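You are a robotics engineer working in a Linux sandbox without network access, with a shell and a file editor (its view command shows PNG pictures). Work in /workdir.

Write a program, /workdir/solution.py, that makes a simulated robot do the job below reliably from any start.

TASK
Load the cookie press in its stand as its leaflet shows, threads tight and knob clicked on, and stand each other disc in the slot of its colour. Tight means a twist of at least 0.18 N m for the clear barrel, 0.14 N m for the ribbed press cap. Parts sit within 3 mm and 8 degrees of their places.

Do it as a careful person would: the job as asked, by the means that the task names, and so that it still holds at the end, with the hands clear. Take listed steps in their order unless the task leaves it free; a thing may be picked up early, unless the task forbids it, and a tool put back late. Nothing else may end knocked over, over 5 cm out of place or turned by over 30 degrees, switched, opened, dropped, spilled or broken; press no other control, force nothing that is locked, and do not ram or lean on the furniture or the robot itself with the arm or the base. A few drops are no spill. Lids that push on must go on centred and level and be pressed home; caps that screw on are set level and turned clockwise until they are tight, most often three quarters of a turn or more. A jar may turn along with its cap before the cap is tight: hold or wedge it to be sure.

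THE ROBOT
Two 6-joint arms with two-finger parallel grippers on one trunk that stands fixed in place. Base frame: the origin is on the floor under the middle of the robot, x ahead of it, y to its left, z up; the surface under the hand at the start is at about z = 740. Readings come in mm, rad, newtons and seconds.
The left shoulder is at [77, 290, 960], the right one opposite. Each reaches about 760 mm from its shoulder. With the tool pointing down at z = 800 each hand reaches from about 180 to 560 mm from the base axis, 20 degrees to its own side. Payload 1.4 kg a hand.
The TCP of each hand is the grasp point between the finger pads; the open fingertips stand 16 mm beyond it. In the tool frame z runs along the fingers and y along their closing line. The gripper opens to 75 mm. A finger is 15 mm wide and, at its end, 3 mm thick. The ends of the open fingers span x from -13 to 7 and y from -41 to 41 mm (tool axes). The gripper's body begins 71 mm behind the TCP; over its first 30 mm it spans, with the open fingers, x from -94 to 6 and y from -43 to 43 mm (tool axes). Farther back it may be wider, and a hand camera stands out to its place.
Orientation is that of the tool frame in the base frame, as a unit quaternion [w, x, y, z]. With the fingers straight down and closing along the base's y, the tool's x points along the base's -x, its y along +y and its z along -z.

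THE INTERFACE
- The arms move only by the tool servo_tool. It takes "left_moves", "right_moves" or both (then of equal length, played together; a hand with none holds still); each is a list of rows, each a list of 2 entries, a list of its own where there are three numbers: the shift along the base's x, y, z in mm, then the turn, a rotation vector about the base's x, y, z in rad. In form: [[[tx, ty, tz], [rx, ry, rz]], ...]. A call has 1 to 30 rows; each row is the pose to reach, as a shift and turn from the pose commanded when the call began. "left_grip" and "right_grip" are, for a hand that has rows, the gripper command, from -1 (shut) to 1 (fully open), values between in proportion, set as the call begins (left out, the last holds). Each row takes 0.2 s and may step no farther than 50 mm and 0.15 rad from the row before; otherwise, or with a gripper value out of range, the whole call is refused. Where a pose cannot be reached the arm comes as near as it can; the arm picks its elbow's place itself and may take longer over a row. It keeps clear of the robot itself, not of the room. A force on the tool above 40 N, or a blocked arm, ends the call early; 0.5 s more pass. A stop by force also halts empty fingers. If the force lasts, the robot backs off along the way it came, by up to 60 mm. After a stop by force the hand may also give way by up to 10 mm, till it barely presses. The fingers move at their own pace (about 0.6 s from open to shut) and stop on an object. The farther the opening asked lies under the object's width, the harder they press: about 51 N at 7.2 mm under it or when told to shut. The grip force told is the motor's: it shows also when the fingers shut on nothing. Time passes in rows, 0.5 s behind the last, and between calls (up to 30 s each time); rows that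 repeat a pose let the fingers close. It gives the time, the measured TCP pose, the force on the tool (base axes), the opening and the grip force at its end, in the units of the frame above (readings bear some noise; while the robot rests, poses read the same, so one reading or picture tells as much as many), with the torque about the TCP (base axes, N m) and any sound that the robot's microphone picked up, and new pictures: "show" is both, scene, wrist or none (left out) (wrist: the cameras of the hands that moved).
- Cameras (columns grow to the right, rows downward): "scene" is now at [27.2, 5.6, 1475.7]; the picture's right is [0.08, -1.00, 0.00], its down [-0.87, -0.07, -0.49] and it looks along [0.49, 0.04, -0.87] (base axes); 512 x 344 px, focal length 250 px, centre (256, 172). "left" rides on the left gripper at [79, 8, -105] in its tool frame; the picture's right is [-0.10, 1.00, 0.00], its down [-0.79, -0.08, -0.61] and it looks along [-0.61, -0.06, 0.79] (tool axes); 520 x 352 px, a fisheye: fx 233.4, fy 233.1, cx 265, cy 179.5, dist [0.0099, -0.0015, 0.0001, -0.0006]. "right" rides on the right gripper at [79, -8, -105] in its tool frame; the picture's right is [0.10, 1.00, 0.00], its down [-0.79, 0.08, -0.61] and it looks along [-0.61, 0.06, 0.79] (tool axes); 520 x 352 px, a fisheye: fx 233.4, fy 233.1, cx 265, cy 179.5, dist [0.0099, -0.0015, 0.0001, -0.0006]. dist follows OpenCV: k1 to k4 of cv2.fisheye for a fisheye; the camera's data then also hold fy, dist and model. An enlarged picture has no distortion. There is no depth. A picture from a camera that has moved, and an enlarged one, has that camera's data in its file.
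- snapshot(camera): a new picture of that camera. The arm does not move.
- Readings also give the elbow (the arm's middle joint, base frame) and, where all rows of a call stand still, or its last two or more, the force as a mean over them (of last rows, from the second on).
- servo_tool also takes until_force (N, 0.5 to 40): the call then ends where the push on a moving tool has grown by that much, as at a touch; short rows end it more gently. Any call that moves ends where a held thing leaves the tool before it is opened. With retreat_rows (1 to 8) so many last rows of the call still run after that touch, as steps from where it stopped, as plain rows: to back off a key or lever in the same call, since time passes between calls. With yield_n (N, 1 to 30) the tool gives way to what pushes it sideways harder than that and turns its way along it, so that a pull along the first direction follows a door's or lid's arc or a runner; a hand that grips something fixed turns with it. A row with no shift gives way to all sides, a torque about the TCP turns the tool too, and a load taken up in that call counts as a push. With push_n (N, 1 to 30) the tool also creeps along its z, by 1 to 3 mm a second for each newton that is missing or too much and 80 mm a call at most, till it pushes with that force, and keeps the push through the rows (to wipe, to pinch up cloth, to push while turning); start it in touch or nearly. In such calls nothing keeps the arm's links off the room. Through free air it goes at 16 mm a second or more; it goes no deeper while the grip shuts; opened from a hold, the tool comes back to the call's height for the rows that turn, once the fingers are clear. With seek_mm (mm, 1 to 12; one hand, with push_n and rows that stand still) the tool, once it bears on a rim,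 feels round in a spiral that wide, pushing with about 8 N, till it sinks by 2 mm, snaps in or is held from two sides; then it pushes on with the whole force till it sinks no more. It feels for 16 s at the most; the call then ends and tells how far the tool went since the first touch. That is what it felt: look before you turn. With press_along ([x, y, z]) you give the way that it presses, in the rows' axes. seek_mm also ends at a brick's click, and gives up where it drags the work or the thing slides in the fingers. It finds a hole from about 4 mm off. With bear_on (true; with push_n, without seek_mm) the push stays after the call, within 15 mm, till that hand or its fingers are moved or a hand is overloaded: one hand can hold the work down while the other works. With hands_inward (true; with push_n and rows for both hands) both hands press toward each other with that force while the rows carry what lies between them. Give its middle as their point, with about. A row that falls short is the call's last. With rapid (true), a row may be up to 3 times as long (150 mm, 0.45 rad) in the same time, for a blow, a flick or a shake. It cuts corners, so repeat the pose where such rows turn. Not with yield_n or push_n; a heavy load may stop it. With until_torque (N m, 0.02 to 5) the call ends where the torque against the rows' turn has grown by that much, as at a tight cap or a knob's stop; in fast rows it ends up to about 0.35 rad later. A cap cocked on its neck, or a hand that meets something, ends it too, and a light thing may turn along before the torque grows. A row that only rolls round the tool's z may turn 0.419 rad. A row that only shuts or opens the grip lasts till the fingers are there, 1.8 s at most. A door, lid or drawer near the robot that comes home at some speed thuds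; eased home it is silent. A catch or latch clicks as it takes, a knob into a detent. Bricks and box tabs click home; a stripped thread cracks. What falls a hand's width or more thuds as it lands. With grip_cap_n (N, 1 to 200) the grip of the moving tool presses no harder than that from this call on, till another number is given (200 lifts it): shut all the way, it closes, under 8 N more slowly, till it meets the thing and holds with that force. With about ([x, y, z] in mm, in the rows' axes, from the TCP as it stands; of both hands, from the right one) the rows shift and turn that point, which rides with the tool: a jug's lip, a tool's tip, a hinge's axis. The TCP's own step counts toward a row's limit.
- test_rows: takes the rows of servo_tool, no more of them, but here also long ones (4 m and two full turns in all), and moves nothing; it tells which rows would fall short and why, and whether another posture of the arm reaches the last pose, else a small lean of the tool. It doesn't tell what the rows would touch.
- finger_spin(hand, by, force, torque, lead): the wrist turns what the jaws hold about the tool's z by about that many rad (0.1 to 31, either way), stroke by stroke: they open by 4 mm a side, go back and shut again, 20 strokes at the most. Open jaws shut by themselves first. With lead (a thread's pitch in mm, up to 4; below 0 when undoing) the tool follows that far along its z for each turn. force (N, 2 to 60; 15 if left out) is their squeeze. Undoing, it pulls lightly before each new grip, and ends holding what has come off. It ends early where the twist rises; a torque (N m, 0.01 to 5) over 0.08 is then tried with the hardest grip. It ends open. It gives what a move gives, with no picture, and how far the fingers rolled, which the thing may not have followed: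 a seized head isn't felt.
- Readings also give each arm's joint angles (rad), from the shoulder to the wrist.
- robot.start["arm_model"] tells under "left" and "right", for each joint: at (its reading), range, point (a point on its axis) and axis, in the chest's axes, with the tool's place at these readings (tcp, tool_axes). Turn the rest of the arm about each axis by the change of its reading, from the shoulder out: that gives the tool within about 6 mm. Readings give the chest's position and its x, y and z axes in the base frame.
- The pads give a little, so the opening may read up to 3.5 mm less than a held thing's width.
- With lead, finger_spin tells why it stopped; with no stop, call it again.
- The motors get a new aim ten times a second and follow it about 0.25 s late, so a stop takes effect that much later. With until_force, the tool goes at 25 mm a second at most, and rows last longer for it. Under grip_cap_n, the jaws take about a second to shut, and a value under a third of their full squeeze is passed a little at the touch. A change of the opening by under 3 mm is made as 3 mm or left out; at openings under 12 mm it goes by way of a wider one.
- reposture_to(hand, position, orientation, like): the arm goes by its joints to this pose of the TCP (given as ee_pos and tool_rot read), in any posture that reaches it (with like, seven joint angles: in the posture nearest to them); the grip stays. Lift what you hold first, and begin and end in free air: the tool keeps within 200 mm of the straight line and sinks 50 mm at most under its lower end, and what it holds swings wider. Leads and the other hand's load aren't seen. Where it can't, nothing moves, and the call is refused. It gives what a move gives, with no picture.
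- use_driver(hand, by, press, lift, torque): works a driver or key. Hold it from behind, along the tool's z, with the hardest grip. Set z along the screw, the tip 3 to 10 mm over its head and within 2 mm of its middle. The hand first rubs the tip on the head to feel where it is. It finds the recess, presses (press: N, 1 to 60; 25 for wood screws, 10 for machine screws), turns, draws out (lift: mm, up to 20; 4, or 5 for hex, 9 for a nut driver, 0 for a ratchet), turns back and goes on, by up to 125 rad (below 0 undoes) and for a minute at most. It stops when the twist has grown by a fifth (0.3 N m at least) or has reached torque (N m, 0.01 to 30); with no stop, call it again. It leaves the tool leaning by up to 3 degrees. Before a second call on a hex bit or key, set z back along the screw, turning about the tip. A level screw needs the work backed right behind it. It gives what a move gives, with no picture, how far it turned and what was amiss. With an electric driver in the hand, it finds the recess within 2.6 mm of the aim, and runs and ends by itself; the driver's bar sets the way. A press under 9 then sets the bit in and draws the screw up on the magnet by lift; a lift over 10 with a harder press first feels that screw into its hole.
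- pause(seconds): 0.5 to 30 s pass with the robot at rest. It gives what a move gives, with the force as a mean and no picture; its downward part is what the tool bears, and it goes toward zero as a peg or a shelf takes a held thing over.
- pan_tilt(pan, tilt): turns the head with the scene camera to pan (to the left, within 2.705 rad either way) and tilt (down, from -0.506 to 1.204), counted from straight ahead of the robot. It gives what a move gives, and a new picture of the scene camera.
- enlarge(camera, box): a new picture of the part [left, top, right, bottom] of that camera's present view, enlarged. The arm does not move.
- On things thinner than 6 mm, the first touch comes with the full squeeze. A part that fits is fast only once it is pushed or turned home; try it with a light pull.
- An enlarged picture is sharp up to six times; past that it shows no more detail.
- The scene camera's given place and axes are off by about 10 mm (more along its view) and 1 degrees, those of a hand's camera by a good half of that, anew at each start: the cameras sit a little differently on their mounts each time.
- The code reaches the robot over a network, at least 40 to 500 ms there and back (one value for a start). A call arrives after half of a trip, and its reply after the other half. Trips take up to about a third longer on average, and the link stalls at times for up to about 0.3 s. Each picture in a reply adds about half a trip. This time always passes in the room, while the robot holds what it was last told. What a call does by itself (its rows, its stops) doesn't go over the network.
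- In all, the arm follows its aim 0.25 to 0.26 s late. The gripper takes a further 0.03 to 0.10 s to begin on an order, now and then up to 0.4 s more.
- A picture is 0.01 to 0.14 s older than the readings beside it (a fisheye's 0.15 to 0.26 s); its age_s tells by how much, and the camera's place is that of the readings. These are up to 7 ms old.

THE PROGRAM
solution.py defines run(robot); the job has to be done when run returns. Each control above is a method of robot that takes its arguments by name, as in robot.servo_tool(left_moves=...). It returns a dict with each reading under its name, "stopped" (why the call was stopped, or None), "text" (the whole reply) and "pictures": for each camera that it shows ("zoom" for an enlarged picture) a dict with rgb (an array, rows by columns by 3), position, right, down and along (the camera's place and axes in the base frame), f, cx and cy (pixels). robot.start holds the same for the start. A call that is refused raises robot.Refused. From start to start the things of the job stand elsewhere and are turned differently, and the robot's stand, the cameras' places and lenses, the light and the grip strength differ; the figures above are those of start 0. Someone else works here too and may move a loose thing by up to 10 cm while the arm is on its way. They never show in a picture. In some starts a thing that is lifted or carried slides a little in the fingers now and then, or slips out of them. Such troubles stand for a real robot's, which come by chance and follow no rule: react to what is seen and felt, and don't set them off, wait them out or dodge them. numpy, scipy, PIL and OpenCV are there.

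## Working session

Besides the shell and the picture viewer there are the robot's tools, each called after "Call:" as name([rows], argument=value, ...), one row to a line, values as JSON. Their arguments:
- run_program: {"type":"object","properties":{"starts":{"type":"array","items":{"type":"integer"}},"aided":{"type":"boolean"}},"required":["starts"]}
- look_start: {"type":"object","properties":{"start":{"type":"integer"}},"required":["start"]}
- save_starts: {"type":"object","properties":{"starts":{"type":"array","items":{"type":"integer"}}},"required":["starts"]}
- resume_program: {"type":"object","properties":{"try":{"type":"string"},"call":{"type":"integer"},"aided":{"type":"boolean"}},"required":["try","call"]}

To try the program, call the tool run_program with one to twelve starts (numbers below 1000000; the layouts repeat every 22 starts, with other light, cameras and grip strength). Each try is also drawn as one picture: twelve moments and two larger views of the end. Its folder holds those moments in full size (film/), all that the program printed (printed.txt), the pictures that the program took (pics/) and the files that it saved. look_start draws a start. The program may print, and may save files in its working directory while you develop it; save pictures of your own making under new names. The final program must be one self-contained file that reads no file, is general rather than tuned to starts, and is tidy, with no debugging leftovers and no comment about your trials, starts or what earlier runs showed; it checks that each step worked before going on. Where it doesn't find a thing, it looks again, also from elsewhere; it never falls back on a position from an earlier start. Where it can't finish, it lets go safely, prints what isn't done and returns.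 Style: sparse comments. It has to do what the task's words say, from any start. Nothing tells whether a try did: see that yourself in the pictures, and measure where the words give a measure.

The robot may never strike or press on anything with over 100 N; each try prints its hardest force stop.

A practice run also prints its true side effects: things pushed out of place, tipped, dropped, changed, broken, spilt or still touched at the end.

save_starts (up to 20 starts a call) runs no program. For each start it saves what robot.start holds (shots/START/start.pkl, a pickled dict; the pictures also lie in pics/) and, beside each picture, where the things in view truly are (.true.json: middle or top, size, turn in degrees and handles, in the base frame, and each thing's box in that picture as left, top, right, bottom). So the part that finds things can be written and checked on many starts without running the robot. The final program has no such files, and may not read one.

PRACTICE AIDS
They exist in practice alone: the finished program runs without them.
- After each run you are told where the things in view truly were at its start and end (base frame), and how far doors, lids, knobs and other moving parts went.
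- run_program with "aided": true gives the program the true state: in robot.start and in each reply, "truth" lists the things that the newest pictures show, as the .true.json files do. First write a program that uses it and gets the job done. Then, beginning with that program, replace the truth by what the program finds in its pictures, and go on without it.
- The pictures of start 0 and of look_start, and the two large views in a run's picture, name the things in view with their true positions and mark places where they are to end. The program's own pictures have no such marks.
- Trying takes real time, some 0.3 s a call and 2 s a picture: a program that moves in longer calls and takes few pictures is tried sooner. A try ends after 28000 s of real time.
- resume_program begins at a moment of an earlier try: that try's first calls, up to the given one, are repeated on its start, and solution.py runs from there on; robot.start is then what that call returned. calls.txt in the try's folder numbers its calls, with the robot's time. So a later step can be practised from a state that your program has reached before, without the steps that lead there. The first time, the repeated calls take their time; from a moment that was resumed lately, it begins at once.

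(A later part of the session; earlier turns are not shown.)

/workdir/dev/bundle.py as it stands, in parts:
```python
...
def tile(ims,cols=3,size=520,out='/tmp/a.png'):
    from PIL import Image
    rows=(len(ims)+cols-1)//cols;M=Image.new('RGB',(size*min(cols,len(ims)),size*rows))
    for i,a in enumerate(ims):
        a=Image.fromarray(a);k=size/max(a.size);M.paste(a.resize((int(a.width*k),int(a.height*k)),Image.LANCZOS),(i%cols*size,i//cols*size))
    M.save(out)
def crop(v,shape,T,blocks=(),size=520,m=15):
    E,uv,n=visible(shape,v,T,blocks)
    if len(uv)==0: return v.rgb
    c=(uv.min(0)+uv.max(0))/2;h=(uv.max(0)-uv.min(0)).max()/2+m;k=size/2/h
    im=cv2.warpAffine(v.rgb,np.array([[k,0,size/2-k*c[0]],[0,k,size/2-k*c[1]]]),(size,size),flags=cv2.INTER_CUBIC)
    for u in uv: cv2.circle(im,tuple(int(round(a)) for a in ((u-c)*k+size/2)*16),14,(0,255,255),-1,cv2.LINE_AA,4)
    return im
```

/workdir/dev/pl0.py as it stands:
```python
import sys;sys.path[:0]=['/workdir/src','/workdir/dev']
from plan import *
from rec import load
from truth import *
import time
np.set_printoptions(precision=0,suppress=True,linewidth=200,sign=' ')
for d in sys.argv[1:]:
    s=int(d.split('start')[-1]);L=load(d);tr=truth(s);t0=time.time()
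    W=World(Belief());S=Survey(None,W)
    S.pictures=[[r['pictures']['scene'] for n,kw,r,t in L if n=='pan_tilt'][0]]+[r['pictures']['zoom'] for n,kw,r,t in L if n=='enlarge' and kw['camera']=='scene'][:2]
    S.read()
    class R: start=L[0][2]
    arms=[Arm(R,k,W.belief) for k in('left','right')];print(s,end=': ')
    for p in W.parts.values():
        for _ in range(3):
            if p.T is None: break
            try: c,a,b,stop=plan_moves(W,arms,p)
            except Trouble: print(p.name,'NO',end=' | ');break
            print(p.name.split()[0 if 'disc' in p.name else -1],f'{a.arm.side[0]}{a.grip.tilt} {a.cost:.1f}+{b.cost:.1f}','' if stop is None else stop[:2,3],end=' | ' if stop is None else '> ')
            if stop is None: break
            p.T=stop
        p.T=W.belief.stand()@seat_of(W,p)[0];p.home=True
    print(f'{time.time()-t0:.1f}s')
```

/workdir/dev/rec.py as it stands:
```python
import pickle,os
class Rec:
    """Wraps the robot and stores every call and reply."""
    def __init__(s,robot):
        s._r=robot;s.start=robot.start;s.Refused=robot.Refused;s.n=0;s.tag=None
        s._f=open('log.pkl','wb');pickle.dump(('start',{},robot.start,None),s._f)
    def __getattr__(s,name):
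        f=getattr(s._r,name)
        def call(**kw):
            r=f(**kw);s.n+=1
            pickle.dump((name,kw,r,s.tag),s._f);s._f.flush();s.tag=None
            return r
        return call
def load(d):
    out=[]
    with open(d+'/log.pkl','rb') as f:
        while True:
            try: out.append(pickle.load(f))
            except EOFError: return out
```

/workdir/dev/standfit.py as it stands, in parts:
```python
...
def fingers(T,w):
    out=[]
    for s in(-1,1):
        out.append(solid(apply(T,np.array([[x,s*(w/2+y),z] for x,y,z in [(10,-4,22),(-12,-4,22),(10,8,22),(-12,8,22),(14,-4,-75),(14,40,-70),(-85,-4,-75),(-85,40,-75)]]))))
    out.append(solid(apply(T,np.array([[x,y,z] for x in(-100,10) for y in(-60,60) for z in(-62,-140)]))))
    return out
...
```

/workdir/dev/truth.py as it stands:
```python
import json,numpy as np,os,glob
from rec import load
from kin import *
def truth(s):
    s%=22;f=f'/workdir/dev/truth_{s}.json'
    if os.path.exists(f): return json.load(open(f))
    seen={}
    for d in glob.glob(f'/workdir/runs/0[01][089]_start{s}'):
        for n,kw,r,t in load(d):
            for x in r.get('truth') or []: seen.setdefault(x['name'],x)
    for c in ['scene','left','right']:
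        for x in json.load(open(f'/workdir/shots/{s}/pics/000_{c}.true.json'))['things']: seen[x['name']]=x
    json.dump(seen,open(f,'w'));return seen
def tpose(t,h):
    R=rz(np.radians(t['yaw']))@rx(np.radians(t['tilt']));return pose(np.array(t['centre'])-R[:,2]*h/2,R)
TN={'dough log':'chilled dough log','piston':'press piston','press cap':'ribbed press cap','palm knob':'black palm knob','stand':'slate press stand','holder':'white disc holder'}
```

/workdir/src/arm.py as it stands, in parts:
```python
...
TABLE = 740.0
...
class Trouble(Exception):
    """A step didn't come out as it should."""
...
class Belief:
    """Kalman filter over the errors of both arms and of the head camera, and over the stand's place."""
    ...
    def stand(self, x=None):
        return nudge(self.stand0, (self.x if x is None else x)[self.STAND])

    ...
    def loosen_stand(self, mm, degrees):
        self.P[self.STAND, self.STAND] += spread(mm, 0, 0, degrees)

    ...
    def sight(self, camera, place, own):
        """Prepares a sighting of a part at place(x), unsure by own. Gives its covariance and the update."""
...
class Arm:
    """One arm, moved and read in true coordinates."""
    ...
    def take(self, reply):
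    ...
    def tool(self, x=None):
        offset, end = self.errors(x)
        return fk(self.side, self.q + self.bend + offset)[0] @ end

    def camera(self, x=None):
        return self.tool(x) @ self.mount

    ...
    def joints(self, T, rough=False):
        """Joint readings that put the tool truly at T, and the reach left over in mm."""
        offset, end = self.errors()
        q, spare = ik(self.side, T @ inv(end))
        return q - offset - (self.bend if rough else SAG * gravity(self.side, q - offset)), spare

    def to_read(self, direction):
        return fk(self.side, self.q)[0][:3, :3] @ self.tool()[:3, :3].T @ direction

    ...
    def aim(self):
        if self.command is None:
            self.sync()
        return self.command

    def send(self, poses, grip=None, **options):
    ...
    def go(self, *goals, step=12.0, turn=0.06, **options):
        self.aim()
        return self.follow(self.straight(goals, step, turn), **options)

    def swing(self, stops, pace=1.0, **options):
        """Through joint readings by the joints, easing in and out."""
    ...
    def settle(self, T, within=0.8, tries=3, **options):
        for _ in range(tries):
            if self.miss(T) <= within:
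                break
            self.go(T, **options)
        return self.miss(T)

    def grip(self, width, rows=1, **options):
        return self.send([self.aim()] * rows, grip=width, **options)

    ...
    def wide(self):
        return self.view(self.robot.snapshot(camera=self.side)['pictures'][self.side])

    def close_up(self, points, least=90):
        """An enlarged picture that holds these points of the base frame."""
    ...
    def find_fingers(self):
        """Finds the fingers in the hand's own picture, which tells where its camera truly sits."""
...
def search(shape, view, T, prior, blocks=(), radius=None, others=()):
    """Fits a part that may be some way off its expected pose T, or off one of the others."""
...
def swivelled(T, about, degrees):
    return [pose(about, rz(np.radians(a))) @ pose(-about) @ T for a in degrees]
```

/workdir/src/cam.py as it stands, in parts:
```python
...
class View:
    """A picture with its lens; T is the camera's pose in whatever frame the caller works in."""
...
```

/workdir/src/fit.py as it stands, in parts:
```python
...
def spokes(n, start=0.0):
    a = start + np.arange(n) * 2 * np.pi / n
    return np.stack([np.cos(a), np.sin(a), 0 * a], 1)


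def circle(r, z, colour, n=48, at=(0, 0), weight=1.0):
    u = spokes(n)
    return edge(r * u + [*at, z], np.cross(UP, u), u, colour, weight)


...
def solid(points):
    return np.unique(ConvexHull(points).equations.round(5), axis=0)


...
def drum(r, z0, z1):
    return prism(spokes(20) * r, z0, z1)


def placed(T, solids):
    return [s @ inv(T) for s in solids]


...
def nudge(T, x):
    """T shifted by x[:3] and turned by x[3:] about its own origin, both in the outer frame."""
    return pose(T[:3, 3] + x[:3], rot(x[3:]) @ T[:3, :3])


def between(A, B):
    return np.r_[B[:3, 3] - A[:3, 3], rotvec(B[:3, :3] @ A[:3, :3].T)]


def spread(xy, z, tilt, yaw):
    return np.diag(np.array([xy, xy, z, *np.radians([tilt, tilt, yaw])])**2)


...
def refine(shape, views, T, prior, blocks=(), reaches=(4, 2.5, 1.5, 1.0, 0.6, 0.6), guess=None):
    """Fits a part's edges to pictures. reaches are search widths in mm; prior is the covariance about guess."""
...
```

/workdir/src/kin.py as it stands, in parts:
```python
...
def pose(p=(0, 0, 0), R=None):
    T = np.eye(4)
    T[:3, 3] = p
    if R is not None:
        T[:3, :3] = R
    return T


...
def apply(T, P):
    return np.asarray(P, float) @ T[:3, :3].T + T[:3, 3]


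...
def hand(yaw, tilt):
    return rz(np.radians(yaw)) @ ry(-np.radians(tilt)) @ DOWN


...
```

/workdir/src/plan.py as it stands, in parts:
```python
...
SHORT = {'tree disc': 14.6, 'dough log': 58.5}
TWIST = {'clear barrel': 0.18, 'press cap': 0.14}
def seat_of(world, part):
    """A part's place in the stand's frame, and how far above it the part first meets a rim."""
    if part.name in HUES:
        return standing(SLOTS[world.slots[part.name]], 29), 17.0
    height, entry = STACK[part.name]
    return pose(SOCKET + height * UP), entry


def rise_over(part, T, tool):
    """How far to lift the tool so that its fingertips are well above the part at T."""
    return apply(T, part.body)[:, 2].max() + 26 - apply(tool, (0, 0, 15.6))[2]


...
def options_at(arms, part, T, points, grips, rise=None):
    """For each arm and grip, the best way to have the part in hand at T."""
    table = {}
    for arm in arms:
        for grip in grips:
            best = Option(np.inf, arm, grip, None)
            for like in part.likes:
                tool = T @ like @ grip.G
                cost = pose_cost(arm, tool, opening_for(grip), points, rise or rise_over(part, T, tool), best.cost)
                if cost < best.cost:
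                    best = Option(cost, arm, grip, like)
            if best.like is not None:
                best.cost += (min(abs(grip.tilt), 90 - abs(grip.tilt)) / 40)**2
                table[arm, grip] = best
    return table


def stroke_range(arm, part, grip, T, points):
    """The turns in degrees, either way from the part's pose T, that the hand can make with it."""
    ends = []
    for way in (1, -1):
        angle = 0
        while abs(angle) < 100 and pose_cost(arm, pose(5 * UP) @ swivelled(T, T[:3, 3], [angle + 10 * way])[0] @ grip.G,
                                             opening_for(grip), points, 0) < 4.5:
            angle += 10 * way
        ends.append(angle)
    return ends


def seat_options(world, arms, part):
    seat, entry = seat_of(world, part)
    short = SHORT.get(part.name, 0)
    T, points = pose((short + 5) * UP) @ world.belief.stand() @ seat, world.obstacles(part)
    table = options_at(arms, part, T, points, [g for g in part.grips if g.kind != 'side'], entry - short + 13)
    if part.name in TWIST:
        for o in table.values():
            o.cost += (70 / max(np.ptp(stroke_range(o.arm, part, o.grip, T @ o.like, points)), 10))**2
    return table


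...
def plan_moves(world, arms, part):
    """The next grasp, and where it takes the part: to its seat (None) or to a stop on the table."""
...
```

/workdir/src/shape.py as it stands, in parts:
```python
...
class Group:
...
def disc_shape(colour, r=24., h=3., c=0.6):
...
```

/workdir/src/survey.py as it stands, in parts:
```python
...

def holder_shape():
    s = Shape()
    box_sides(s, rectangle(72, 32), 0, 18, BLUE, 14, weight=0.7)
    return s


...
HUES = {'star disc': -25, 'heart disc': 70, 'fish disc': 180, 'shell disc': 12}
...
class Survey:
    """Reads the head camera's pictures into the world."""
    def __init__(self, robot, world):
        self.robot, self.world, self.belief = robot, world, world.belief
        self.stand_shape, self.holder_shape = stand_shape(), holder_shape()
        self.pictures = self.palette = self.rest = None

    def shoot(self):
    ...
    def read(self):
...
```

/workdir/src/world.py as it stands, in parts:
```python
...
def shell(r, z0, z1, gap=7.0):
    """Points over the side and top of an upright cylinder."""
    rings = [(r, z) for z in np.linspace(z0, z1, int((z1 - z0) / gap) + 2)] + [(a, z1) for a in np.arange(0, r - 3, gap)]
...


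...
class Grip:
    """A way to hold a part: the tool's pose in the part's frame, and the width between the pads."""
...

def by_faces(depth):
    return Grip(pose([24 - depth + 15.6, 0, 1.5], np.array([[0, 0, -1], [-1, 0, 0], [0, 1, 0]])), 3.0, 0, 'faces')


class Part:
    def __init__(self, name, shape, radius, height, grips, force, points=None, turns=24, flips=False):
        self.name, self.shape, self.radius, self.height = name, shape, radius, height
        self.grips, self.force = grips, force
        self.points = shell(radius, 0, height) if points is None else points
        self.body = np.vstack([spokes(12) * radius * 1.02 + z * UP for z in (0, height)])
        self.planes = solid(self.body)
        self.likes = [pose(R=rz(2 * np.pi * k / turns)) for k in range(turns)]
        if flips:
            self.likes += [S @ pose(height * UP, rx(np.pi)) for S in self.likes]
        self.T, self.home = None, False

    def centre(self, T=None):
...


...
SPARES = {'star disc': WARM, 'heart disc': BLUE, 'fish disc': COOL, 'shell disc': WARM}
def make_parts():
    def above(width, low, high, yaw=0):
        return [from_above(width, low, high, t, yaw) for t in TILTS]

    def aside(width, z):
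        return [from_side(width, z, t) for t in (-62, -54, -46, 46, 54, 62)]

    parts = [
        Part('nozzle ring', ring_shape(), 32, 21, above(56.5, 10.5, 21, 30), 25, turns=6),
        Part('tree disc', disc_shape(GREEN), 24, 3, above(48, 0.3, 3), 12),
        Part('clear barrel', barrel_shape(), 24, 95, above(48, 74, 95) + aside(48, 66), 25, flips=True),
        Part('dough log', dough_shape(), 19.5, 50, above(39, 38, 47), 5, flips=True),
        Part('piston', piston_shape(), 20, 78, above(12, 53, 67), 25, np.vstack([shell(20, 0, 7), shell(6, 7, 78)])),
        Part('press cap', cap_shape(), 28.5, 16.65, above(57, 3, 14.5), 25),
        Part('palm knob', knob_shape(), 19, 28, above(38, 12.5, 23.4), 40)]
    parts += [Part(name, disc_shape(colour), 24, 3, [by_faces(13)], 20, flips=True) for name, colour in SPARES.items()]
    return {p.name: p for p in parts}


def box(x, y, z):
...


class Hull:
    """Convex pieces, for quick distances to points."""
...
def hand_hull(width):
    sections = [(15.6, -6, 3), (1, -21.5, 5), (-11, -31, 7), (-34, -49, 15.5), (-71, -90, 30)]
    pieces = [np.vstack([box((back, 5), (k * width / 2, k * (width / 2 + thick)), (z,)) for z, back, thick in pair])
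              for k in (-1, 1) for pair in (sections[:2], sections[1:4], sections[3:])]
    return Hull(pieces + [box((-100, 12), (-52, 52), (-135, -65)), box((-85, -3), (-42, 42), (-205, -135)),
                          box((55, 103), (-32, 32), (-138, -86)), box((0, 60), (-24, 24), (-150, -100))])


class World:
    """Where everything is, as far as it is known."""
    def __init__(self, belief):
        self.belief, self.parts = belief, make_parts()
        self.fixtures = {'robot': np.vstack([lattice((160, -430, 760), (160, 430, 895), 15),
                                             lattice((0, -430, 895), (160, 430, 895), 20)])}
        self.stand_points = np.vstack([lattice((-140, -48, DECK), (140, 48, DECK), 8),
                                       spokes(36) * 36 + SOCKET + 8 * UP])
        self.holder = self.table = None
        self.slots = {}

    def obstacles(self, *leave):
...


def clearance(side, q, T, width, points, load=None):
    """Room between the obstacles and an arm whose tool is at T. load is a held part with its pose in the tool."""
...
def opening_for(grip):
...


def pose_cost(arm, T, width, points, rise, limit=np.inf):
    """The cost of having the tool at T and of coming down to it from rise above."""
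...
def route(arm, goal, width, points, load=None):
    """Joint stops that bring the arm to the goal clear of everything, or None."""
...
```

Call:
run_program(starts=[15], aided=true)

```text
start 15: the program ran to its end; ended at 23 s after 15 calls; force stops 0; side effects: none; picture: runs/012_start15/film.png
truly, at the start (base frame, mm): slate press stand middle [405.0, 15.0, 755.0], turned -90.0 degrees; nozzle ring middle [522.0, 163.0, 750.0], turned 11.0 degrees; tree disc middle [444.0, 370.0, 759.0], turned -91.0 degrees; chilled dough log middle [457.0, -205.0, 765.0], turned -154.0 degrees; press piston middle [349.0, -212.0, 779.0], turned -101.0 degrees; star disc middle [505.0, 5.0, 769.0], turned -4.0 degrees; heart disc middle [510.0, 77.0, 769.0], turned -4.0 degrees; fish disc middle [503.0, -31.0, 769.0], turned -4.0 degrees; shell disc middle [508.0, 41.0, 769.0], turned -4.0 degrees; clear barrel middle [390.0, 223.0, 764.0], turned 174.0 degrees; ribbed press cap middle [285.0, 96.0, 748.0], turned 103.0 degrees; black palm knob middle [608.0, -249.0, 754.0], turned -66.0 degrees; dough coaster middle [325.0, -285.0, 742.0], turned 90.0 degrees; white disc holder middle [507.0, 23.0, 749.0], turned -94.0 degrees; disc rest middle [444.0, 370.0, 749.0], turned 89.0 degrees; purple round plug middle [413.0, 444.0, 746.0], turned -90.0 degrees
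truly, at the end (base frame, mm): slate press stand middle [405.0, 15.0, 755.0], turned -90.0 degrees; nozzle ring middle [522.0, 163.0, 750.0], turned 11.0 degrees; tree disc middle [444.0, 370.0, 759.0], turned -91.0 degrees; chilled dough log middle [457.0, -205.0, 765.0], turned -154.0 degrees; press piston middle [349.0, -212.0, 779.0], turned -101.0 degrees; star disc middle [505.0, 5.0, 769.0], turned -4.0 degrees; heart disc middle [510.0, 77.0, 769.0], turned -4.0 degrees; fish disc middle [503.0, -31.0, 769.0], turned -4.0 degrees; shell disc middle [508.0, 41.0, 769.0], turned -4.0 degrees; clear barrel middle [390.0, 223.0, 764.0], turned 174.0 degrees; ribbed press cap middle [285.0, 96.0, 748.0], turned 103.0 degrees; black palm knob middle [608.0, -249.0, 754.0], turned -66.0 degrees; white disc holder middle [507.0, 23.0, 749.0], turned -94.0 degrees; cookie press leaflet middle [690.0, 71.0, 873.0], turned -90.0 degrees; dough coaster middle [325.0, -285.0, 742.0], turned 90.0 degrees
[-0.77322856 -0.09130404  0.87874412 -2.26036386 -0.1259134  -1.58535747] 286.48057538021294
[[0.78, 0.08, 0.62, 398.06], [0.62, -0.1, -0.78, -0.04], [-0.0, 0.99, -0.12, 1057.79], [0.0, 0.0, 0.0, 1.0]] [  73.57577369    9.24839672 -100.16177361]
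[-4.85215903e-01 -1.54266940e-04  7.89007286e-01 -2.25141765e+00
 -4.11821474e-01  1.51698862e+00] 265.9808919402528
[[-0.78, -0.09, 0.61, 400.57], [-0.62, 0.1, -0.78, 0.5], [0.01, -0.99, -0.14, 1055.88], [0.0, 0.0, 0.0, 1.0]] [  73.57577369    9.24839672 -100.16177361]
[-0.62824884 -0.12269421  0.71079219 -2.05817157 -0.26987567 -0.0335648 ] 248.73670086977768
[[-0.08, 0.79, 0.61, 399.23], [0.09, 0.62, -0.78, 0.35], [-0.99, -0.0, -0.12, 1059.13], [0.0, 0.0, 0.0, 1.0]] [  73.57577369    9.24839672 -100.16177361]
```

```bash
cd /workdir; python3 - <<'E'
import sys;sys.path[:0]=['/workdir/src','/workdir/dev']
from plan import *
from rec import load
from bundle import tile
L=load('runs/012_start15')
class R: start=L[0][2]
a=Arm(R,'left',Belief());ims=[]
for n,kw,r,t in L[1:]:
    if n=='servo_tool': a.take(r)
    if n=='enlarge' and kw['camera']=='scene':
        v=View(r['pictures']['zoom']);T=a.tool();im=np.clip((v.rgb/255.)**.6*255,0,255).astype(np.uint8);im=cv2.resize(im,None,fx=1.25,fy=1.25)
        h=hand_hull(40);i=0
        for n in [16,16,24,24,16,16][:0]+[8,12,8,8,12,8,8,8,8,8]:
            uv=(v.px(apply(T,h.corners[i:i+n]))*1.25).astype(np.int32);i+=n
            cv2.polylines(im,[cv2.convexHull(uv)],True,(0,255,255),1)
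        cv2.circle(im,tuple((v.px(apply(T,[73.6,9.2,-100.2]))*1.25).astype(int)),3,(255,0,0),-1)
        ims.append(im)
tile(ims,3,640)
E
```

```text
(no output)
```

View /tmp/a.png

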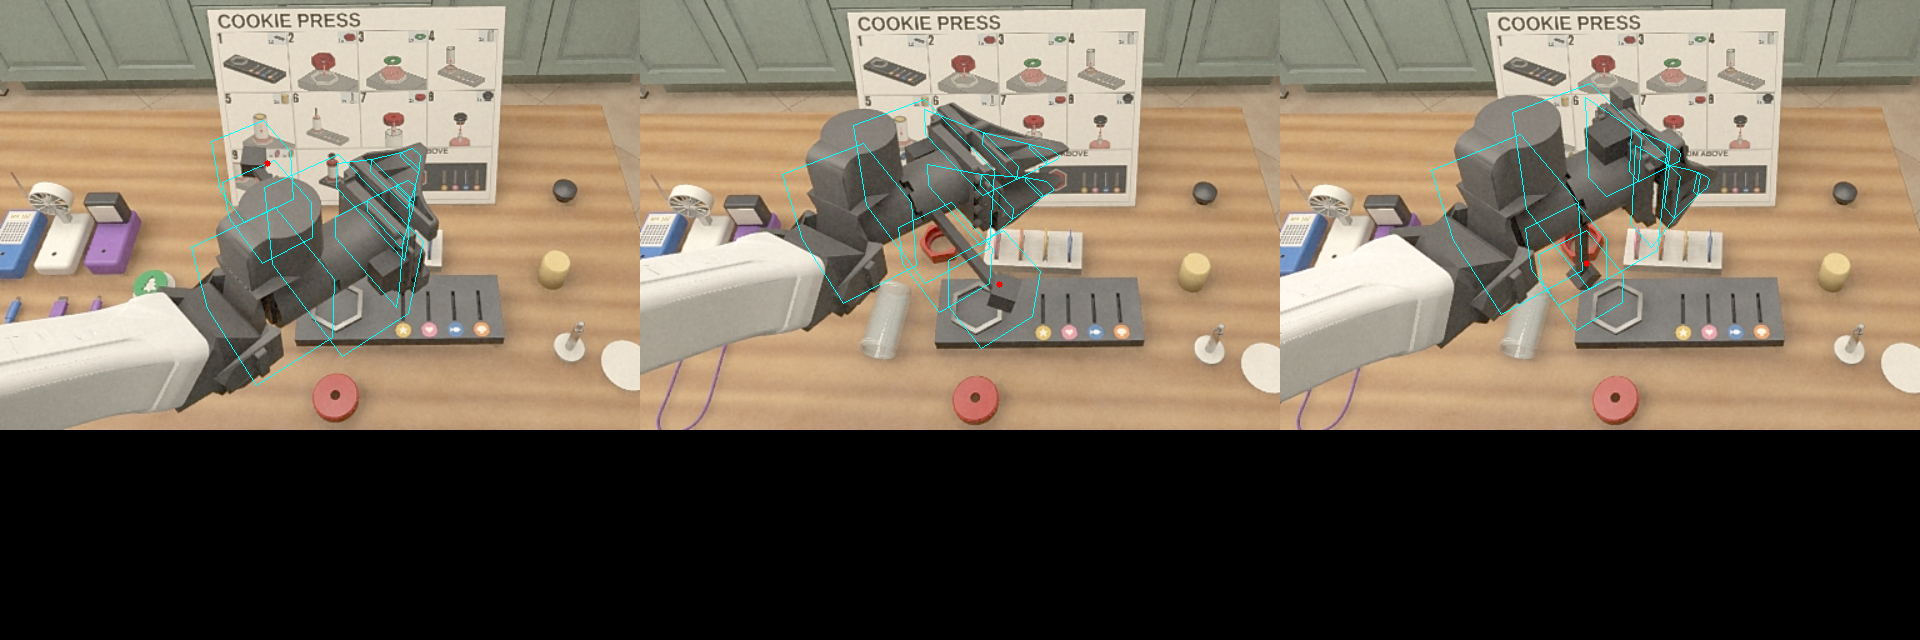

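```bash
cd /workdir; python3 - <<'E'
s=open('src/world.py').read()
s=s.replace("""box((55, 103), (-32, 32), (-138, -86)), box((0, 60), (-24, 24), (-150, -100))])""","""camera, box((0, 85), (-18, 18), (-140, -104))])""")
s=s.replace("""    return Hull(pieces""","""    camera = apply(pose((79, 0, -105), ry(-0.66)), box((-17, 17), (-25, 25), (-29, 3)))
    return Hull(pieces""")
open('src/world.py','w').write(s)
s=open('src/plan.py').read()
s=s.replace("pose((short + 5) * UP)","pose((short + 11) * UP)").replace("entry - short + 13)","entry - short + 8)").replace("pose(5 * UP) @ swivelled","swivelled")
open('src/plan.py','w').write(s)
E
cat > /tmp/d.py <<'E'
import sys;sys.path[:0]=['/workdir/src','/workdir/dev']
from plan import *
from rec import load
np.set_printoptions(precision=0,suppress=True,linewidth=200,sign=' ')
for s,n in((6,'heart disc'),(8,'star disc'),(17,'star disc')):
    L=load(f'runs/009_start{s}');W=World(Belief());S=Survey(None,W)
    S.pictures=[[r['pictures']['scene'] for n,kw,r,t in L if n=='pan_tilt'][0]]+[r['pictures']['zoom'] for n,kw,r,t in L if n=='enlarge' and kw['camera']=='scene'][:2]
    S.read()
    class R: start=L[0][2]
    arms=[Arm(R,k,W.belief) for k in('left','right')];p=W.parts[n]
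    print(s,p.T is None or p.centre(),[(o.arm.side,round(o.cost,1)) for o in options_at(arms,p,p.T,W.obstacles(p),p.grips).values()],[(o.arm.side,round(o.cost,1)) for o in seat_options(W,arms,p).values()])
    C=W.fixtures['clutter'];print(C[np.linalg.norm((C-p.centre())[:,:2],axis=1)<90][:8])
E
python3 /tmp/d.py
```

```text
6 [ 575. -118.  769.] [('right', np.float64(0.0))] [('right', np.float64(0.0))]
[]
8 [530. -59. 769.] [('left', np.float64(0.3)), ('right', np.float64(0.1))] [('left', np.float64(0.2)), ('right', np.float64(0.1))]
[]
17 [ 559.   47.  769.] [('left', np.float64(0.2)), ('right', np.float64(0.3))] [('left', np.float64(0.4)), ('right', np.float64(0.1))]
[]
```

```bash
cd /workdir; python3 dev/pl0.py $(for s in 1 2 3 4 6 8 9 12 14 17 20 21; do echo runs/009_start$s; done) | sed 's/  */ /g'
```

```text
1: ring l48 1.1+1.4 | tree l32 0.7+1.8 | barrel l48 1.8+1.5 | log r0 0.0+0.0 [ 440. -180.]> log l48 1.1+1.5 | piston r16 0.2+0.2 [ 440. -100.]> piston l48 1.1+1.1 | press cap NO | knob r24 0.4+0.4 [ 440. -100.]> knob l48 1.1+1.1 | star disc NO | heart r0 0.0+2.4 | fish r0 0.0+0.6 | shell r0 0.0+0.5 | 7.2s
2: nozzle ring NO | tree l16 0.2+1.0 | barrel l62 1.7+0.5 [380. -60.]> barrel l24 0.4+0.6 | log r24 0.4+1.4 | piston r32 0.7+0.6 | cap r24 0.4+1.1 | knob r32 0.6+0.6 | star r0 0.0+0.2 | heart r0 0.1+0.1 | fish r0 0.0+0.0 | shell r0 0.1+0.0 | 6.7s
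3: ring l0 0.1+0.0 | tree l0 0.0+0.1 | barrel l-62 0.5+1.3 [ 320. 200.]> barrel l8 0.0+0.2 | log r48 1.1+1.6 | piston l16 0.2+0.2 | cap l16 0.2+0.3 | knob l24 0.6+0.4 | star l0 0.2+0.1 | heart disc NO | fish l0 3.0+0.1 | shell l0 2.4+0.2 | 6.4s
4: ring l16 0.2+0.3 | tree l0 0.0+0.1 | barrel l48 2.1+1.3 | log r24 0.7+0.4 [ 300. 0.]> log l0 0.0+0.1 | piston l48 1.1+1.1 | cap l0 0.0+0.1 | knob l16 0.2+0.2 | star l0 0.0+0.1 | heart disc NO | fish l0 0.0+0.0 | shell disc NO | 5.1s
6: ring r8 0.1+0.1 | tree l24 0.4+1.3 | barrel l-62 0.5+1.6 [ 380. 60.]> barrel r16 0.2+0.3 | log r16 0.2+0.4 | piston r16 0.2+0.3 | cap r16 0.2+0.3 | knob r32 0.6+0.6 | star r0 0.0+0.1 | heart r0 3.1+0.0 | fish r0 0.0+0.0 | shell r0 0.0+0.0 | 7.0s
8: ring l24 0.4+0.8 | tree r8 0.0+0.4 | barrel l-46 1.5+1.9 [ 280. 0.]> barrel r0 0.0+0.1 | log r8 0.0+0.2 | piston r8 0.0+0.0 | cap r8 0.1+0.2 | knob r8 0.0+0.0 | star r0 1.9+0.3 | heart l0 0.1+0.2 | fish disc NO | shell r0 0.1+0.3 | 8.7s
9: ring l8 0.0+0.0 | tree l0 0.0+0.4 | barrel l62 0.6+0.5 [ 420. 220.]> barrel l16 0.2+0.3 | log r16 0.2+0.5 | piston r16 0.2+0.4 | cap r24 0.4+0.5 | knob r40 1.0+1.0 | star l0 0.2+0.0 | heart l0 0.9+0.0 | fish l0 1.3+0.0 | shell l0 3.9+0.0 | 6.2s
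12: ring l24 0.4+0.5 | tree l24 0.4+0.9 | barrel l-62 2.2+1.9 [ 320. 160.]> barrel r24 0.5+0.5 | log r0 0.0+0.0 | piston r24 0.8+0.4 | cap r8 0.0+0.2 | knob r0 0.0+0.0 | star r0 0.1+0.4 | heart l0 0.1+0.2 | fish r0 0.1+0.2 | shell l0 0.2+0.1 | 7.1s
14: ring l48 5.6+1.4 | tree l24 0.4+0.9 | barrel l-62 0.7+1.5 [ 360. 160.]> barrel l24 0.4+1.0 | log r32 0.6+1.0 | piston r24 0.4+0.4 | cap r48 1.2+1.3 | knob r48 1.3+1.1 | star l0 0.0+0.6 | heart l0 0.0+0.2 | fish l0 0.0+0.1 | shell l0 0.0+0.1 | 6.7s
17: ring l0 0.0+0.0 | tree l0 0.0+0.2 | barrel l62 0.5+0.5 [ 440. 200.]> barrel l8 0.0+0.2 | log r24 1.3+0.8 | piston r24 0.4+0.6 | cap r24 0.4+0.6 | knob l16 0.2+0.2 | star disc NO | heart l0 0.1+0.6 | fish disc NO | shell disc NO | 6.9s
20: ring r24 0.4+0.5 | tree l48 1.4+1.9 | barrel l-62 1.9+1.5 [ 320. 80.]> barrel r16 0.2+0.3 | log r16 0.2+0.3 | piston r16 0.2+0.2 | cap r16 0.2+0.3 | knob r16 0.2+0.2 | star r0 0.1+0.1 | heart r0 0.1+0.1 | fish r0 2.8+0.1 | shell r0 3.1+0.2 | 6.7s
21: tree l0 0.3+0.1 | barrel l62 2.4+0.5 [ 460. 300.]> barrel l0 0.0+0.1 | log r24 0.4+0.8 | piston l8 0.0+0.0 | knob l16 0.3+0.2 | star r0 0.0+0.6 | heart r0 0.1+0.1 | fish r0 0.0+0.1 | shell r0 0.0+0.0 | 8.1s
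```

```bash
cd /workdir; python3 - <<'E'
s=open('src/world.py').read()
s=s.replace("""    parts += [Part(name, disc_shape(colour), 24, 3, [by_faces(13)], 20, flips=True) for name, colour in SPARES.items()]""",
"""    spare = [by_faces(13)] + [by_rim(t) for t in (-90, -75, -60, -45, 45, 60, 75)]
    parts += [Part(name, disc_shape(colour), 24, 3, spare, 15, flips=True) for name, colour in SPARES.items()]""")
s=s.replace("""def by_faces(""","""def by_rim(tilt):
    R = hand(0, tilt)
    return Grip(pose(1.5 * UP - R @ [-0.5, 0, 11], R), 48.0, tilt, 'rim')


def by_faces(""")
open('src/world.py','w').write(s)
s=open('src/plan.py').read()
s=s.replace("/ 40)**2\n                table","/ 40)**2 + 0.7 * (grip.kind == 'rim')\n                table")
open('src/plan.py','w').write(s)
E
cat > /tmp/d.py <<'E'
import sys;sys.path[:0]=['/workdir/src','/workdir/dev']
from plan import *
from rec import load
np.set_printoptions(precision=1,suppress=True,linewidth=200,sign=' ')
for s,n,side in((2,'nozzle ring','left'),(1,'press cap','right'),(14,'nozzle ring','left')):
    L=load(f'runs/009_start{s}');W=World(Belief());S=Survey(None,W)
    S.pictures=[[r['pictures']['scene'] for n,kw,r,t in L if n=='pan_tilt'][0]]+[r['pictures']['zoom'] for n,kw,r,t in L if n=='enlarge' and kw['camera']=='scene'][:2]
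    S.read()
    class R: start=L[0][2]
    a=Arm(R,side,W.belief);p=W.parts[n];print(s,p.centre());P=W.obstacles(p)
    for g in p.grips[3:7]:
        T=max((p.T@l@g.G for l in p.likes),key=lambda T:a.joints(T)[1]);q,sp=a.joints(T);U=pose(40*UP)@T
        print(g.tilt,q,round(sp),round(a.joints(U)[1]),round(clearance(side,q,T,75,P),1),round(clearance(side,q,T,75,P[:1]),1))
E
python3 /tmp/d.py;python3 dev/pl0.py $(for s in 1 3 4 8 17 20; do echo runs/009_start$s; done) | sed 's/  */ /g; s/:.*knob/:/'
```

```text
2 [644.3 -18.  750.4]
24 [-0.5  1.5 -1.3 -0.5  0.2  0.5] -76 -80 18.8 55.6
32 [-0.5  1.5 -1.3 -0.7  0.3  0.5] -46 -50 17.9 52.4
40 [-0.6  1.5 -1.3 -0.8  0.4  0.5] -18 -21 7.6 37.9
48 [-0.6  1.4 -1.  -1.2  0.4  0.4] 8 6 -10.1 18.8
1 [ 710.6 -196.   748.4]
24 [ 0.2  1.5 -1.3 -0.6  0.   0.1] -61 -65 16.9 48.2
32 [ 0.1  1.5 -1.3 -0.8  0.1  0.1] -27 -31 0.3 45.0
40 [ 0.1  1.4 -1.1 -1.1  0.1  0.1] 5 2 -13.3 30.4
48 [ 0.1  1.2 -0.6 -1.5  0.1  0.1] 33 32 -10.4 11.4
14 [ 638.   373.5  750.5]
24 [ 0.2  1.3 -1.  -0.7 -0.2 -0.4] 9 4 -12.3 55.7
32 [ 0.2  1.1 -0.5 -1.1 -0.2 -0.4] 40 36 -17.4 52.4
40 [ 0.2  1.  -0.3 -1.4 -0.3 -0.4] 70 66 -21.8 37.9
48 [ 0.2  1.  -0.1 -1.7 -0.4 -0.3] 97 95 -24.3 18.9
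1: l48 1.1+1.1 | star disc NO | heart r0 0.0+2.4 | fish r0 0.0+0.6 | shell r0 0.0+0.5 | 8.8s
3: l24 0.6+0.4 | star l0 0.2+0.1 | heart l60 8.3+10.3 | fish l0 3.0+0.1 | shell l0 2.4+0.2 | 8.2s
4: l16 0.2+0.2 | star l0 0.0+0.1 | heart l75 7.1+1.2 | fish l0 0.0+0.0 | shell l-90 6.5+0.9 | 6.8s
8: r8 0.0+0.0 | star r0 1.9+0.3 | heart l0 0.1+0.2 | fish r-90 5.1+3.9 | shell r0 0.1+0.3 | 10.8s
17: l16 0.2+0.2 | star disc NO | heart l0 0.1+0.6 | fish r60 9.8+2.3 | shell l-60 7.5+6.8 | 9.0s
20: r16 0.2+0.2 | star r0 0.1+0.1 | heart r0 0.1+0.1 | fish r0 2.8+0.1 | shell r0 3.1+0.2 | 8.5s
```

```bash
cd /workdir; cat > src/job.py <<'E'
from plan import *


def lifted(T, h):
    return pose(h * UP) @ T


class Job:
    def __init__(self, robot):
        self.robot, self.belief = robot, Belief()
        self.world = World(self.belief)
        self.survey = Survey(robot, self.world)
        self.arms = [Arm(robot, side, self.belief) for side in ('left', 'right')]

    def note(self, *words, **things):
        pass

    # moving about

    def travel(self, arm, goal, opening=None):
        """Takes the arm to a pose, or to joint readings, around whatever stands in the way."""
        parking = goal.ndim == 1
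        for other in self.arms:
            if other is not arm and not parking:
                self.park(other)
        arm.aim()
        points = self.world.obstacles(*(arm.load or ())[:1])
        stops = route(arm, goal if parking else arm.joints(goal)[0], max(arm.width, opening or 0), points, arm.load)
        if stops is None:
            raise Trouble('no free way for the arm')
        arm.parked = False
        self.must(arm.swing(stops, grip=opening))

    def must(self, reply):
        if reply['stopped']:
            raise Trouble(reply['stopped'])

    def park(self, arm):
        if not arm.parked:
            self.travel(arm, np.array([arm.sign * 1.2, -0.25, 0.3, -0.12, 0, 0]))
            arm.parked = True

    def look_around(self):
        for arm in self.arms:
            self.park(arm)
        self.survey.shoot()
        self.survey.read()

    def start(self):
        for arm in self.arms:
            arm.find_fingers()
            self.must(arm.swing([np.array([arm.sign * 1.2, -0.25, 0.3, -0.12, 0, 0])]))
            arm.parked = True
        self.look_around()
        for arm in self.arms:
            for turn in (-40, 40):
                self.travel(arm, self.viewpoint(arm, apply(self.belief.stand(), DECK * UP), turn))
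                self.see_stand(arm, arm.wide(), radius=45)
        self.survey.read()

    def viewpoint(self, arm, target, turn):
        d = target - SH[arm.side]
        yaw = np.degrees(np.arctan2(d[1], d[0])) + turn
        poses = [pose(target - R @ (arm.mount[:3, 3] + reach * ry(0.2) @ arm.mount[:3, 2]), R)
                 for reach in (290, 340, 400, 470) for tilt in (0, 15, 30) for R in (hand(yaw, tilt), hand(yaw - turn / 2, tilt))]
        points = self.world.obstacles()
        costs = [pose_cost(arm, lifted(T, -35), 75, points, 35) + 0.15 * i for i, T in enumerate(poses)]
        if not np.isfinite(min(costs)):
            raise Trouble('no place to look from')
        return poses[int(np.argmin(costs))]

    # looking with the hand

    def blocks(self, arm, *leave):
        held = placed(arm.tool() @ arm.load[1], [arm.load[0].planes]) if arm.load and arm.load[0] not in leave else []
        near = [s for p in self.world.parts.values() if p.T is not None and p not in leave
                and np.linalg.norm(p.centre() - arm.tool()[:3, 3]) < 260 for s in placed(p.T, p.cover)]
        return arm.blocks() + held + near

    def see_stand(self, arm, view, radius=None):
        self.belief.loosen_stand(0.3, 0.15)
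        prior, update = self.belief.sight(arm.camera, self.belief.stand, np.zeros((6, 6)))
        fix = search(self.survey.stand_shape, view, self.belief.stand(), prior, self.blocks(arm), radius)
        self.note('stand', fix=fix, shape=self.survey.stand_shape, view=view, blocks=self.blocks(arm), was=self.belief.stand())
        if fix.support < 0.45 or fix.count < 20:
            raise Trouble('the stand is not where it was')
        update(fix)
        view.T = arm.camera()
        for part in self.world.parts.values():
            if part.home:
                part.T = self.belief.stand() @ seat_of(self.world, part)[0]

    def see_part(self, arm, part, unsure=7.0):
        """Finds a resting part from close by."""
        view = arm.close_up(np.vstack([apply(part.T, part.body) + 2.5 * unsure * u for u in spokes(4)]))
        lean = {'dough log': 5.0}.get(part.name, 0.3)
        guess = part.T
        prior, update = self.belief.sight(arm.camera, lambda x: guess, spread(unsure, 0.3 + lean / 4, lean, unsure))
        turns = (-8, 8) if unsure > 3 and (len(part.likes) == 6 or abs(guess[2, 2]) < 0.5) else ()
        fix = search(part.shape, view, guess, prior, self.blocks(arm, part), others=swivelled(guess, part.centre(), turns))
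        self.note(part.name, fix=fix, shape=part.shape, view=view, blocks=self.blocks(arm, part), was=guess)
        if fix.support < 0.35:
            raise Trouble(f'the {part.name} is not where it was')
        part.T = update(fix)

    def see_spare(self, arm, part, unsure=7.0):
        """Finds a disc in the holder, by the holder and all the discs in it."""
        guess = self.world.holder
        inmates = {p: inv(guess) @ p.T for p in self.world.parts.values()
                   if p.name in HUES and p.T is not None and not p.home}
        shape = Group([(self.survey.holder_shape, pose())] + [(p.shape, T) for p, T in inmates.items()])
        view = arm.close_up(apply(guess, box((-85, 85), (-42, 42), (0, 50))))
        prior, update = self.belief.sight(arm.camera, lambda x: guess, spread(unsure, 0.3, 0.2, unsure / 2))
        fix = search(shape, view, guess, prior, self.blocks(arm, *inmates))
        self.note('holder', fix=fix, shape=shape, view=view, blocks=self.blocks(arm, *inmates), was=guess)
        if fix.support < 0.35:
            raise Trouble('the holder is not where it was')
        self.world.holder = update(fix)
        for p, T in inmates.items():
            p.T = self.world.holder @ T

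    def see_load(self, arm, view):
        """Finds how the part sits in the fingers."""
        part, H = arm.load
        tool = arm.tool()
        both = np.kron(np.eye(2), tool[:3, :3])
        tight, loose = (both @ np.diag(np.array([a, 0.4, a, *np.radians([0.5, b, 0.5])])**2) @ both.T
                        for a, b in ((0.7, 0.8), (4, 6)))
        blocks = arm.blocks()
        fix = refine(part.shape, [view], tool @ H, tight, blocks, (2, 1.2, 0.8, 0.5, 0.5))
        free = search(part.shape, view, tool @ H, loose, blocks)
        if free.count > 1.15 * fix.count + 3:
            fix = free
        self.note('held ' + part.name, fix=fix, shape=part.shape, view=view, blocks=blocks, was=tool @ H)
        if fix.support > 0.35:
            arm.load = part, inv(tool) @ fix.T

    # taking and leaving

    def pick(self, part, option):
        arm, grip = option.arm, option.grip

        def tool():
            return part.T @ option.like @ grip.G

        rise = rise_over(part, part.T, tool())
        self.travel(arm, lifted(tool(), rise), opening_for(grip))
        (self.see_spare if part.name in HUES else self.see_part)(arm, part)
        self.must(arm.go(lifted(tool(), rise - 22)))
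        arm.settle(lifted(tool(), rise - 22), 2.5, 2)
        self.must(arm.go(tool(), step=8))
        if part.name == 'tree disc':
            self.see_part(arm, part, 1.0)
            arm.settle(tool(), 0.6, 4)
        else:
            arm.settle(tool(), 1.5, 2)
        self.note('at grasp', between(tool(), arm.tool()))
        arm.grip(0, grip_cap_n=part.force)
        self.note('gripped', arm.width, arm.reply[arm.side + '_grasp_force'], between(tool(), arm.tool()))
        if not -4.5 < arm.width - grip.width < 3:
            raise Trouble(f'the fingers missed the {part.name}')
        H = inv(arm.tool()) @ part.T
        wanted = inv(option.like @ grip.G)
        centre = grip.G[:3, 3] * [0, 0, 1] if grip.kind != 'faces' else grip.G[:3, 3]
        d = between(wanted @ option.like @ pose(centre), H @ option.like @ pose(centre)) * [1, 0, 1, 0, 1, 0]
        arm.load = part, nudge(wanted @ option.like @ pose(centre), d) @ pose(-centre)
        part.T = None
        self.must(arm.go(lifted(arm.tool(), 8), lifted(arm.tool(), rise + 4), step=14))

    def let_go(self, arm, grip, rise):
        part, H = arm.load
        part.T, arm.load = arm.tool() @ H, None
        self.must(arm.send([fk(arm.side, arm.q)[0]] * 2, grip=opening_for(grip), grip_cap_n=200))
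        self.must(arm.go(lifted(arm.tool(), max(rise, rise_over(part, part.T, arm.tool())))))

    def set_down(self, option, T):
        arm, part = option.arm, option.arm.load[0]

        def tool(h):
            return lifted(T @ option.like @ inv(arm.load[1]), h)

        self.travel(arm, tool(25))
        self.see_load(arm, arm.close_up(apply(arm.tool() @ arm.load[1], part.body)))
        self.must(arm.go(tool(5)))
        self.must(arm.go(tool(-1), step=3))
        self.note('set down', between(tool(0), arm.tool()))
        self.let_go(arm, option.grip, 20)
        part.T = pose([*part.T[:2, 3], TABLE])

    def seat(self, option):
        arm, part = option.arm, option.arm.load[0]
        seat, entry = seat_of(self.world, part)
        short = SHORT.get(part.name, 0)

        def tool(h):
            return lifted(self.belief.stand() @ seat @ option.like @ inv(arm.load[1]), h)

        def look():
            around = apply(self.belief.stand(), np.vstack([spokes(8) * 42 + seat[:3, 3] * [1, 1, 0] + 30 * UP]))
            view = arm.close_up(np.vstack([around, apply(arm.tool() @ arm.load[1], part.body)]))
            if option.grip.kind != 'faces':
                self.see_load(arm, view)
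            self.see_stand(arm, view)

        def gap():
            return arm.tool()[2, 3] - tool(short)[2, 3]

        self.travel(arm, tool(entry + 19))
        look()
        self.must(arm.go(tool(entry + 4)))
        look()
        arm.settle(tool(entry + 2.5), 0.5, 4)
        self.note('aligned', between(tool(entry + 2.5), arm.tool()))
        self.must(arm.go(tool(max(entry - 5, short)), step=2.5))
        self.note('entering', between(tool(entry), arm.tool()))
        if entry - 5 > short:
            if gap() > entry - short - 2:
                reply = arm.send([arm.aim()] * 3, push_n=8, seek_mm=4, press_along=arm.to_read(-UP).tolist())
                self.note('seek', between(tool(entry), arm.tool()), reply['text'].split('\n')[-3:])
            self.must(arm.go(tool(short), step=7))
        self.note('down', between(tool(short), arm.tool()), arm.reply[arm.side + '_force'])
        if part.name not in SHORT:
            reply = arm.go(tool(0), press=20 if part.name == 'palm knob' else 4, hold=2)
            self.note('pressed', between(tool(short), arm.tool()), arm.reply[arm.side + '_force'], reply.get('sound'))
        if part.name in TWIST:
            self.screw(option, part)
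        self.let_go(arm, option.grip, 20)
        part.home, part.T = True, self.belief.stand() @ seat
        self.inspect(arm, part)

    def inspect(self, arm, part):
        view = arm.close_up(np.vstack([apply(part.T, part.body), apply(self.belief.stand(), spokes(8) * 42 + SOCKET)]))
        self.see_stand(arm, view)
        blocks = arm.blocks()
        fix = search(part.shape, view, part.T, spread(1.5, 4, 4, 3), blocks)
        self.note('seated ' + part.name, fix=fix, shape=part.shape, view=view, blocks=blocks, was=part.T)

    def screw(self, option, part):
        arm, grip = option.arm, option.grip
        T = self.belief.stand() @ seat_of(self.world, part)[0] @ option.like
        first, last = stroke_range(arm, part, grip, lifted(T, 11), self.world.obstacles(part))
        self.note('strokes', first, last)

        def turn(a, b, h):
            return [lifted(swivelled(T, T[:3, 3], [x])[0] @ inv(H), h) for x in np.linspace(a, b, int(abs(b - a) / 5) + 2)[1:]]

        H, angle = arm.load[1], 0
        for _ in range(10):
            h = arm.tool()[2, 3] - (T @ inv(H))[2, 3]
            reply = arm.go(*turn(angle, last, h), turn=0.1, press=4, until_torque=0.3)
            d = between(T, arm.tool() @ H)
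            self.note('stroke', d, reply['stopped'], reply[arm.side + '_wrist_torque'], reply[arm.side + '_force'], reply.get('sound'))
            if reply['stopped']:
                return
            arm.send([fk(arm.side, arm.q)[0]] * 2, grip=opening_for(grip), grip_cap_n=200)
            H = inv(grip.G)
            self.must(arm.go(*turn(last, first, d[2]), turn=0.14))
            arm.grip(0, grip_cap_n=part.force)
            arm.load, angle = (part, H), first

    def fit(self, part):
        for _ in range(3):
            cost, take, leave, stop = plan_moves(self.world, self.arms, part)
            self.note('plan', part.name, take.arm.side, take.grip.kind, take.grip.tilt, take.cost, leave.cost,
                      None if stop is None else stop[:3, 3])
            self.pick(part, take)
            if stop is None:
                return self.seat(leave)
            self.set_down(leave, stop)
E
python3 - <<'E'
s=open('/workdir/src/world.py').read()
s=s.replace("        self.planes = solid(self.body)\n","        self.planes = solid(self.body)\n        self.cover = [drum(r + 1, a, b) for r, a, b in cover or [(radius, 0, height)]]\n")
s=s.replace("points=None, turns=24","cover=None, turns=24").replace("shell(radius, 0, height) if points is None else points","np.vstack([shell(*c) for c in cover or [(radius, 0, height)]])")
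s=s.replace("np.vstack([shell(20, 0, 7), shell(6, 7, 78)])","[(20, 0, 7), (6, 7, 78)]")
open('/workdir/src/world.py','w').write(s)
E
cat > dev/devjob.py <<'E'
import sys;sys.path[:0]=['/workdir/src','/workdir/dev']
from job import *
from rec import Rec
from bundle import crop
import pickle,glob,os,time,traceback
from PIL import Image
def fmt(w):
    if isinstance(w,np.ndarray) and w.shape==(6,): return '[%.1f %.1f %.1f|%.1f %.1f %.1f]'%(*w[:3],*np.degrees(w[3:]))
    if isinstance(w,np.ndarray): return str(w.round(1).tolist())
    if isinstance(w,(float,np.floating)): return '%.2f'%w
    return str(w)[:170]
SKIP={'robot','belief','world','survey','arms','parts','shape','grips','points','body','planes','cover','likes','stand_shape','holder_shape','sheets','load','reply','lens','log','k','force','stand_points'}
class Dev(Job):
    def __init__(s,robot):
        super().__init__(robot);s.log=open('notes.txt','w');s.k=0;os.makedirs('fits',exist_ok=True)
    def note(s,*w,fix=None,shape=None,view=None,blocks=(),was=None):
        t=f'{s.robot.n:3d} {s.robot.time:5.0f} '+' '.join(map(fmt,w))
        if fix is not None:
            t+=f' sup {fix.support:.2f}/{fix.count} '+fmt(between(was,fix.T));s.k+=1
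            Image.fromarray(crop(view,shape,fix.T,blocks)).save(f'fits/{s.robot.n:03d}_{s.k}_{w[0].replace(" ","_")}.jpg',quality=88)
            with open('fits.pkl','ab') as f: pickle.dump((s.robot.n,w[0],{k:v for k,v in view.__dict__.items() if k!='blurred'},fix.T,was,blocks),f)
        print(t,file=s.log,flush=True)
    def objects(s): return [s,s.belief,s.world,s.survey,*s.arms,*s.world.parts.values()]
    def save(s,label):
        st=[{k:v for k,v in o.__dict__.items() if k not in SKIP} for o in s.objects()]
        loads=[a.load and (a.load[0].name,a.load[1]) for a in s.arms]
        pickle.dump((st,loads,s.robot.n,[View.__new__(View).__dict__]),open(f'state_{s.robot.n:03d}_{s.robot.time:.1f}.pkl','wb'));s.note('== save',label)
    def restore(s):
        st=os.getcwd().split('start')[-1];t=s.robot.start['time_s']
        fs=[f for f in glob.glob(f'/workdir/runs/*_start{st}/state_*.pkl') if abs(float(f[:-4].split('_')[-1])-t)<.06]
        f=sorted(fs)[-1];data,loads,n,_=pickle.load(open(f,'rb'))
        for o,d in zip(s.objects(),data): o.__dict__.update(d)
        for a,l in zip(s.arms,loads): a.load=l and (s.world.parts[l[0]],l[1])
        s.robot.n=n;s.note('restored',f)
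E
python3 - <<'E'
s=open('/workdir/dev/rec.py').read()
s=s.replace("s.n=0;","s.n=0;s.time=robot.start['time_s'];").replace("r=f(**kw);s.n+=1","s.n+=1;r=f(**kw);s.time=r.get('time_s',s.time)")
open('/workdir/dev/rec.py','w').write(s)
E
cat > solution.py <<'E'
import sys;sys.path[:0]=['/workdir/src','/workdir/dev']
from devjob import *
def run(robot):
    j=Dev(Rec(robot))
    if robot.start['time_s']>0: j.restore()
    else: j.start()
    for p in list(j.world.parts.values())[:3]:
        if not p.home:
            j.save(p.name);j.fit(p)
    j.save('end')
E
```

```text
(no output)
```

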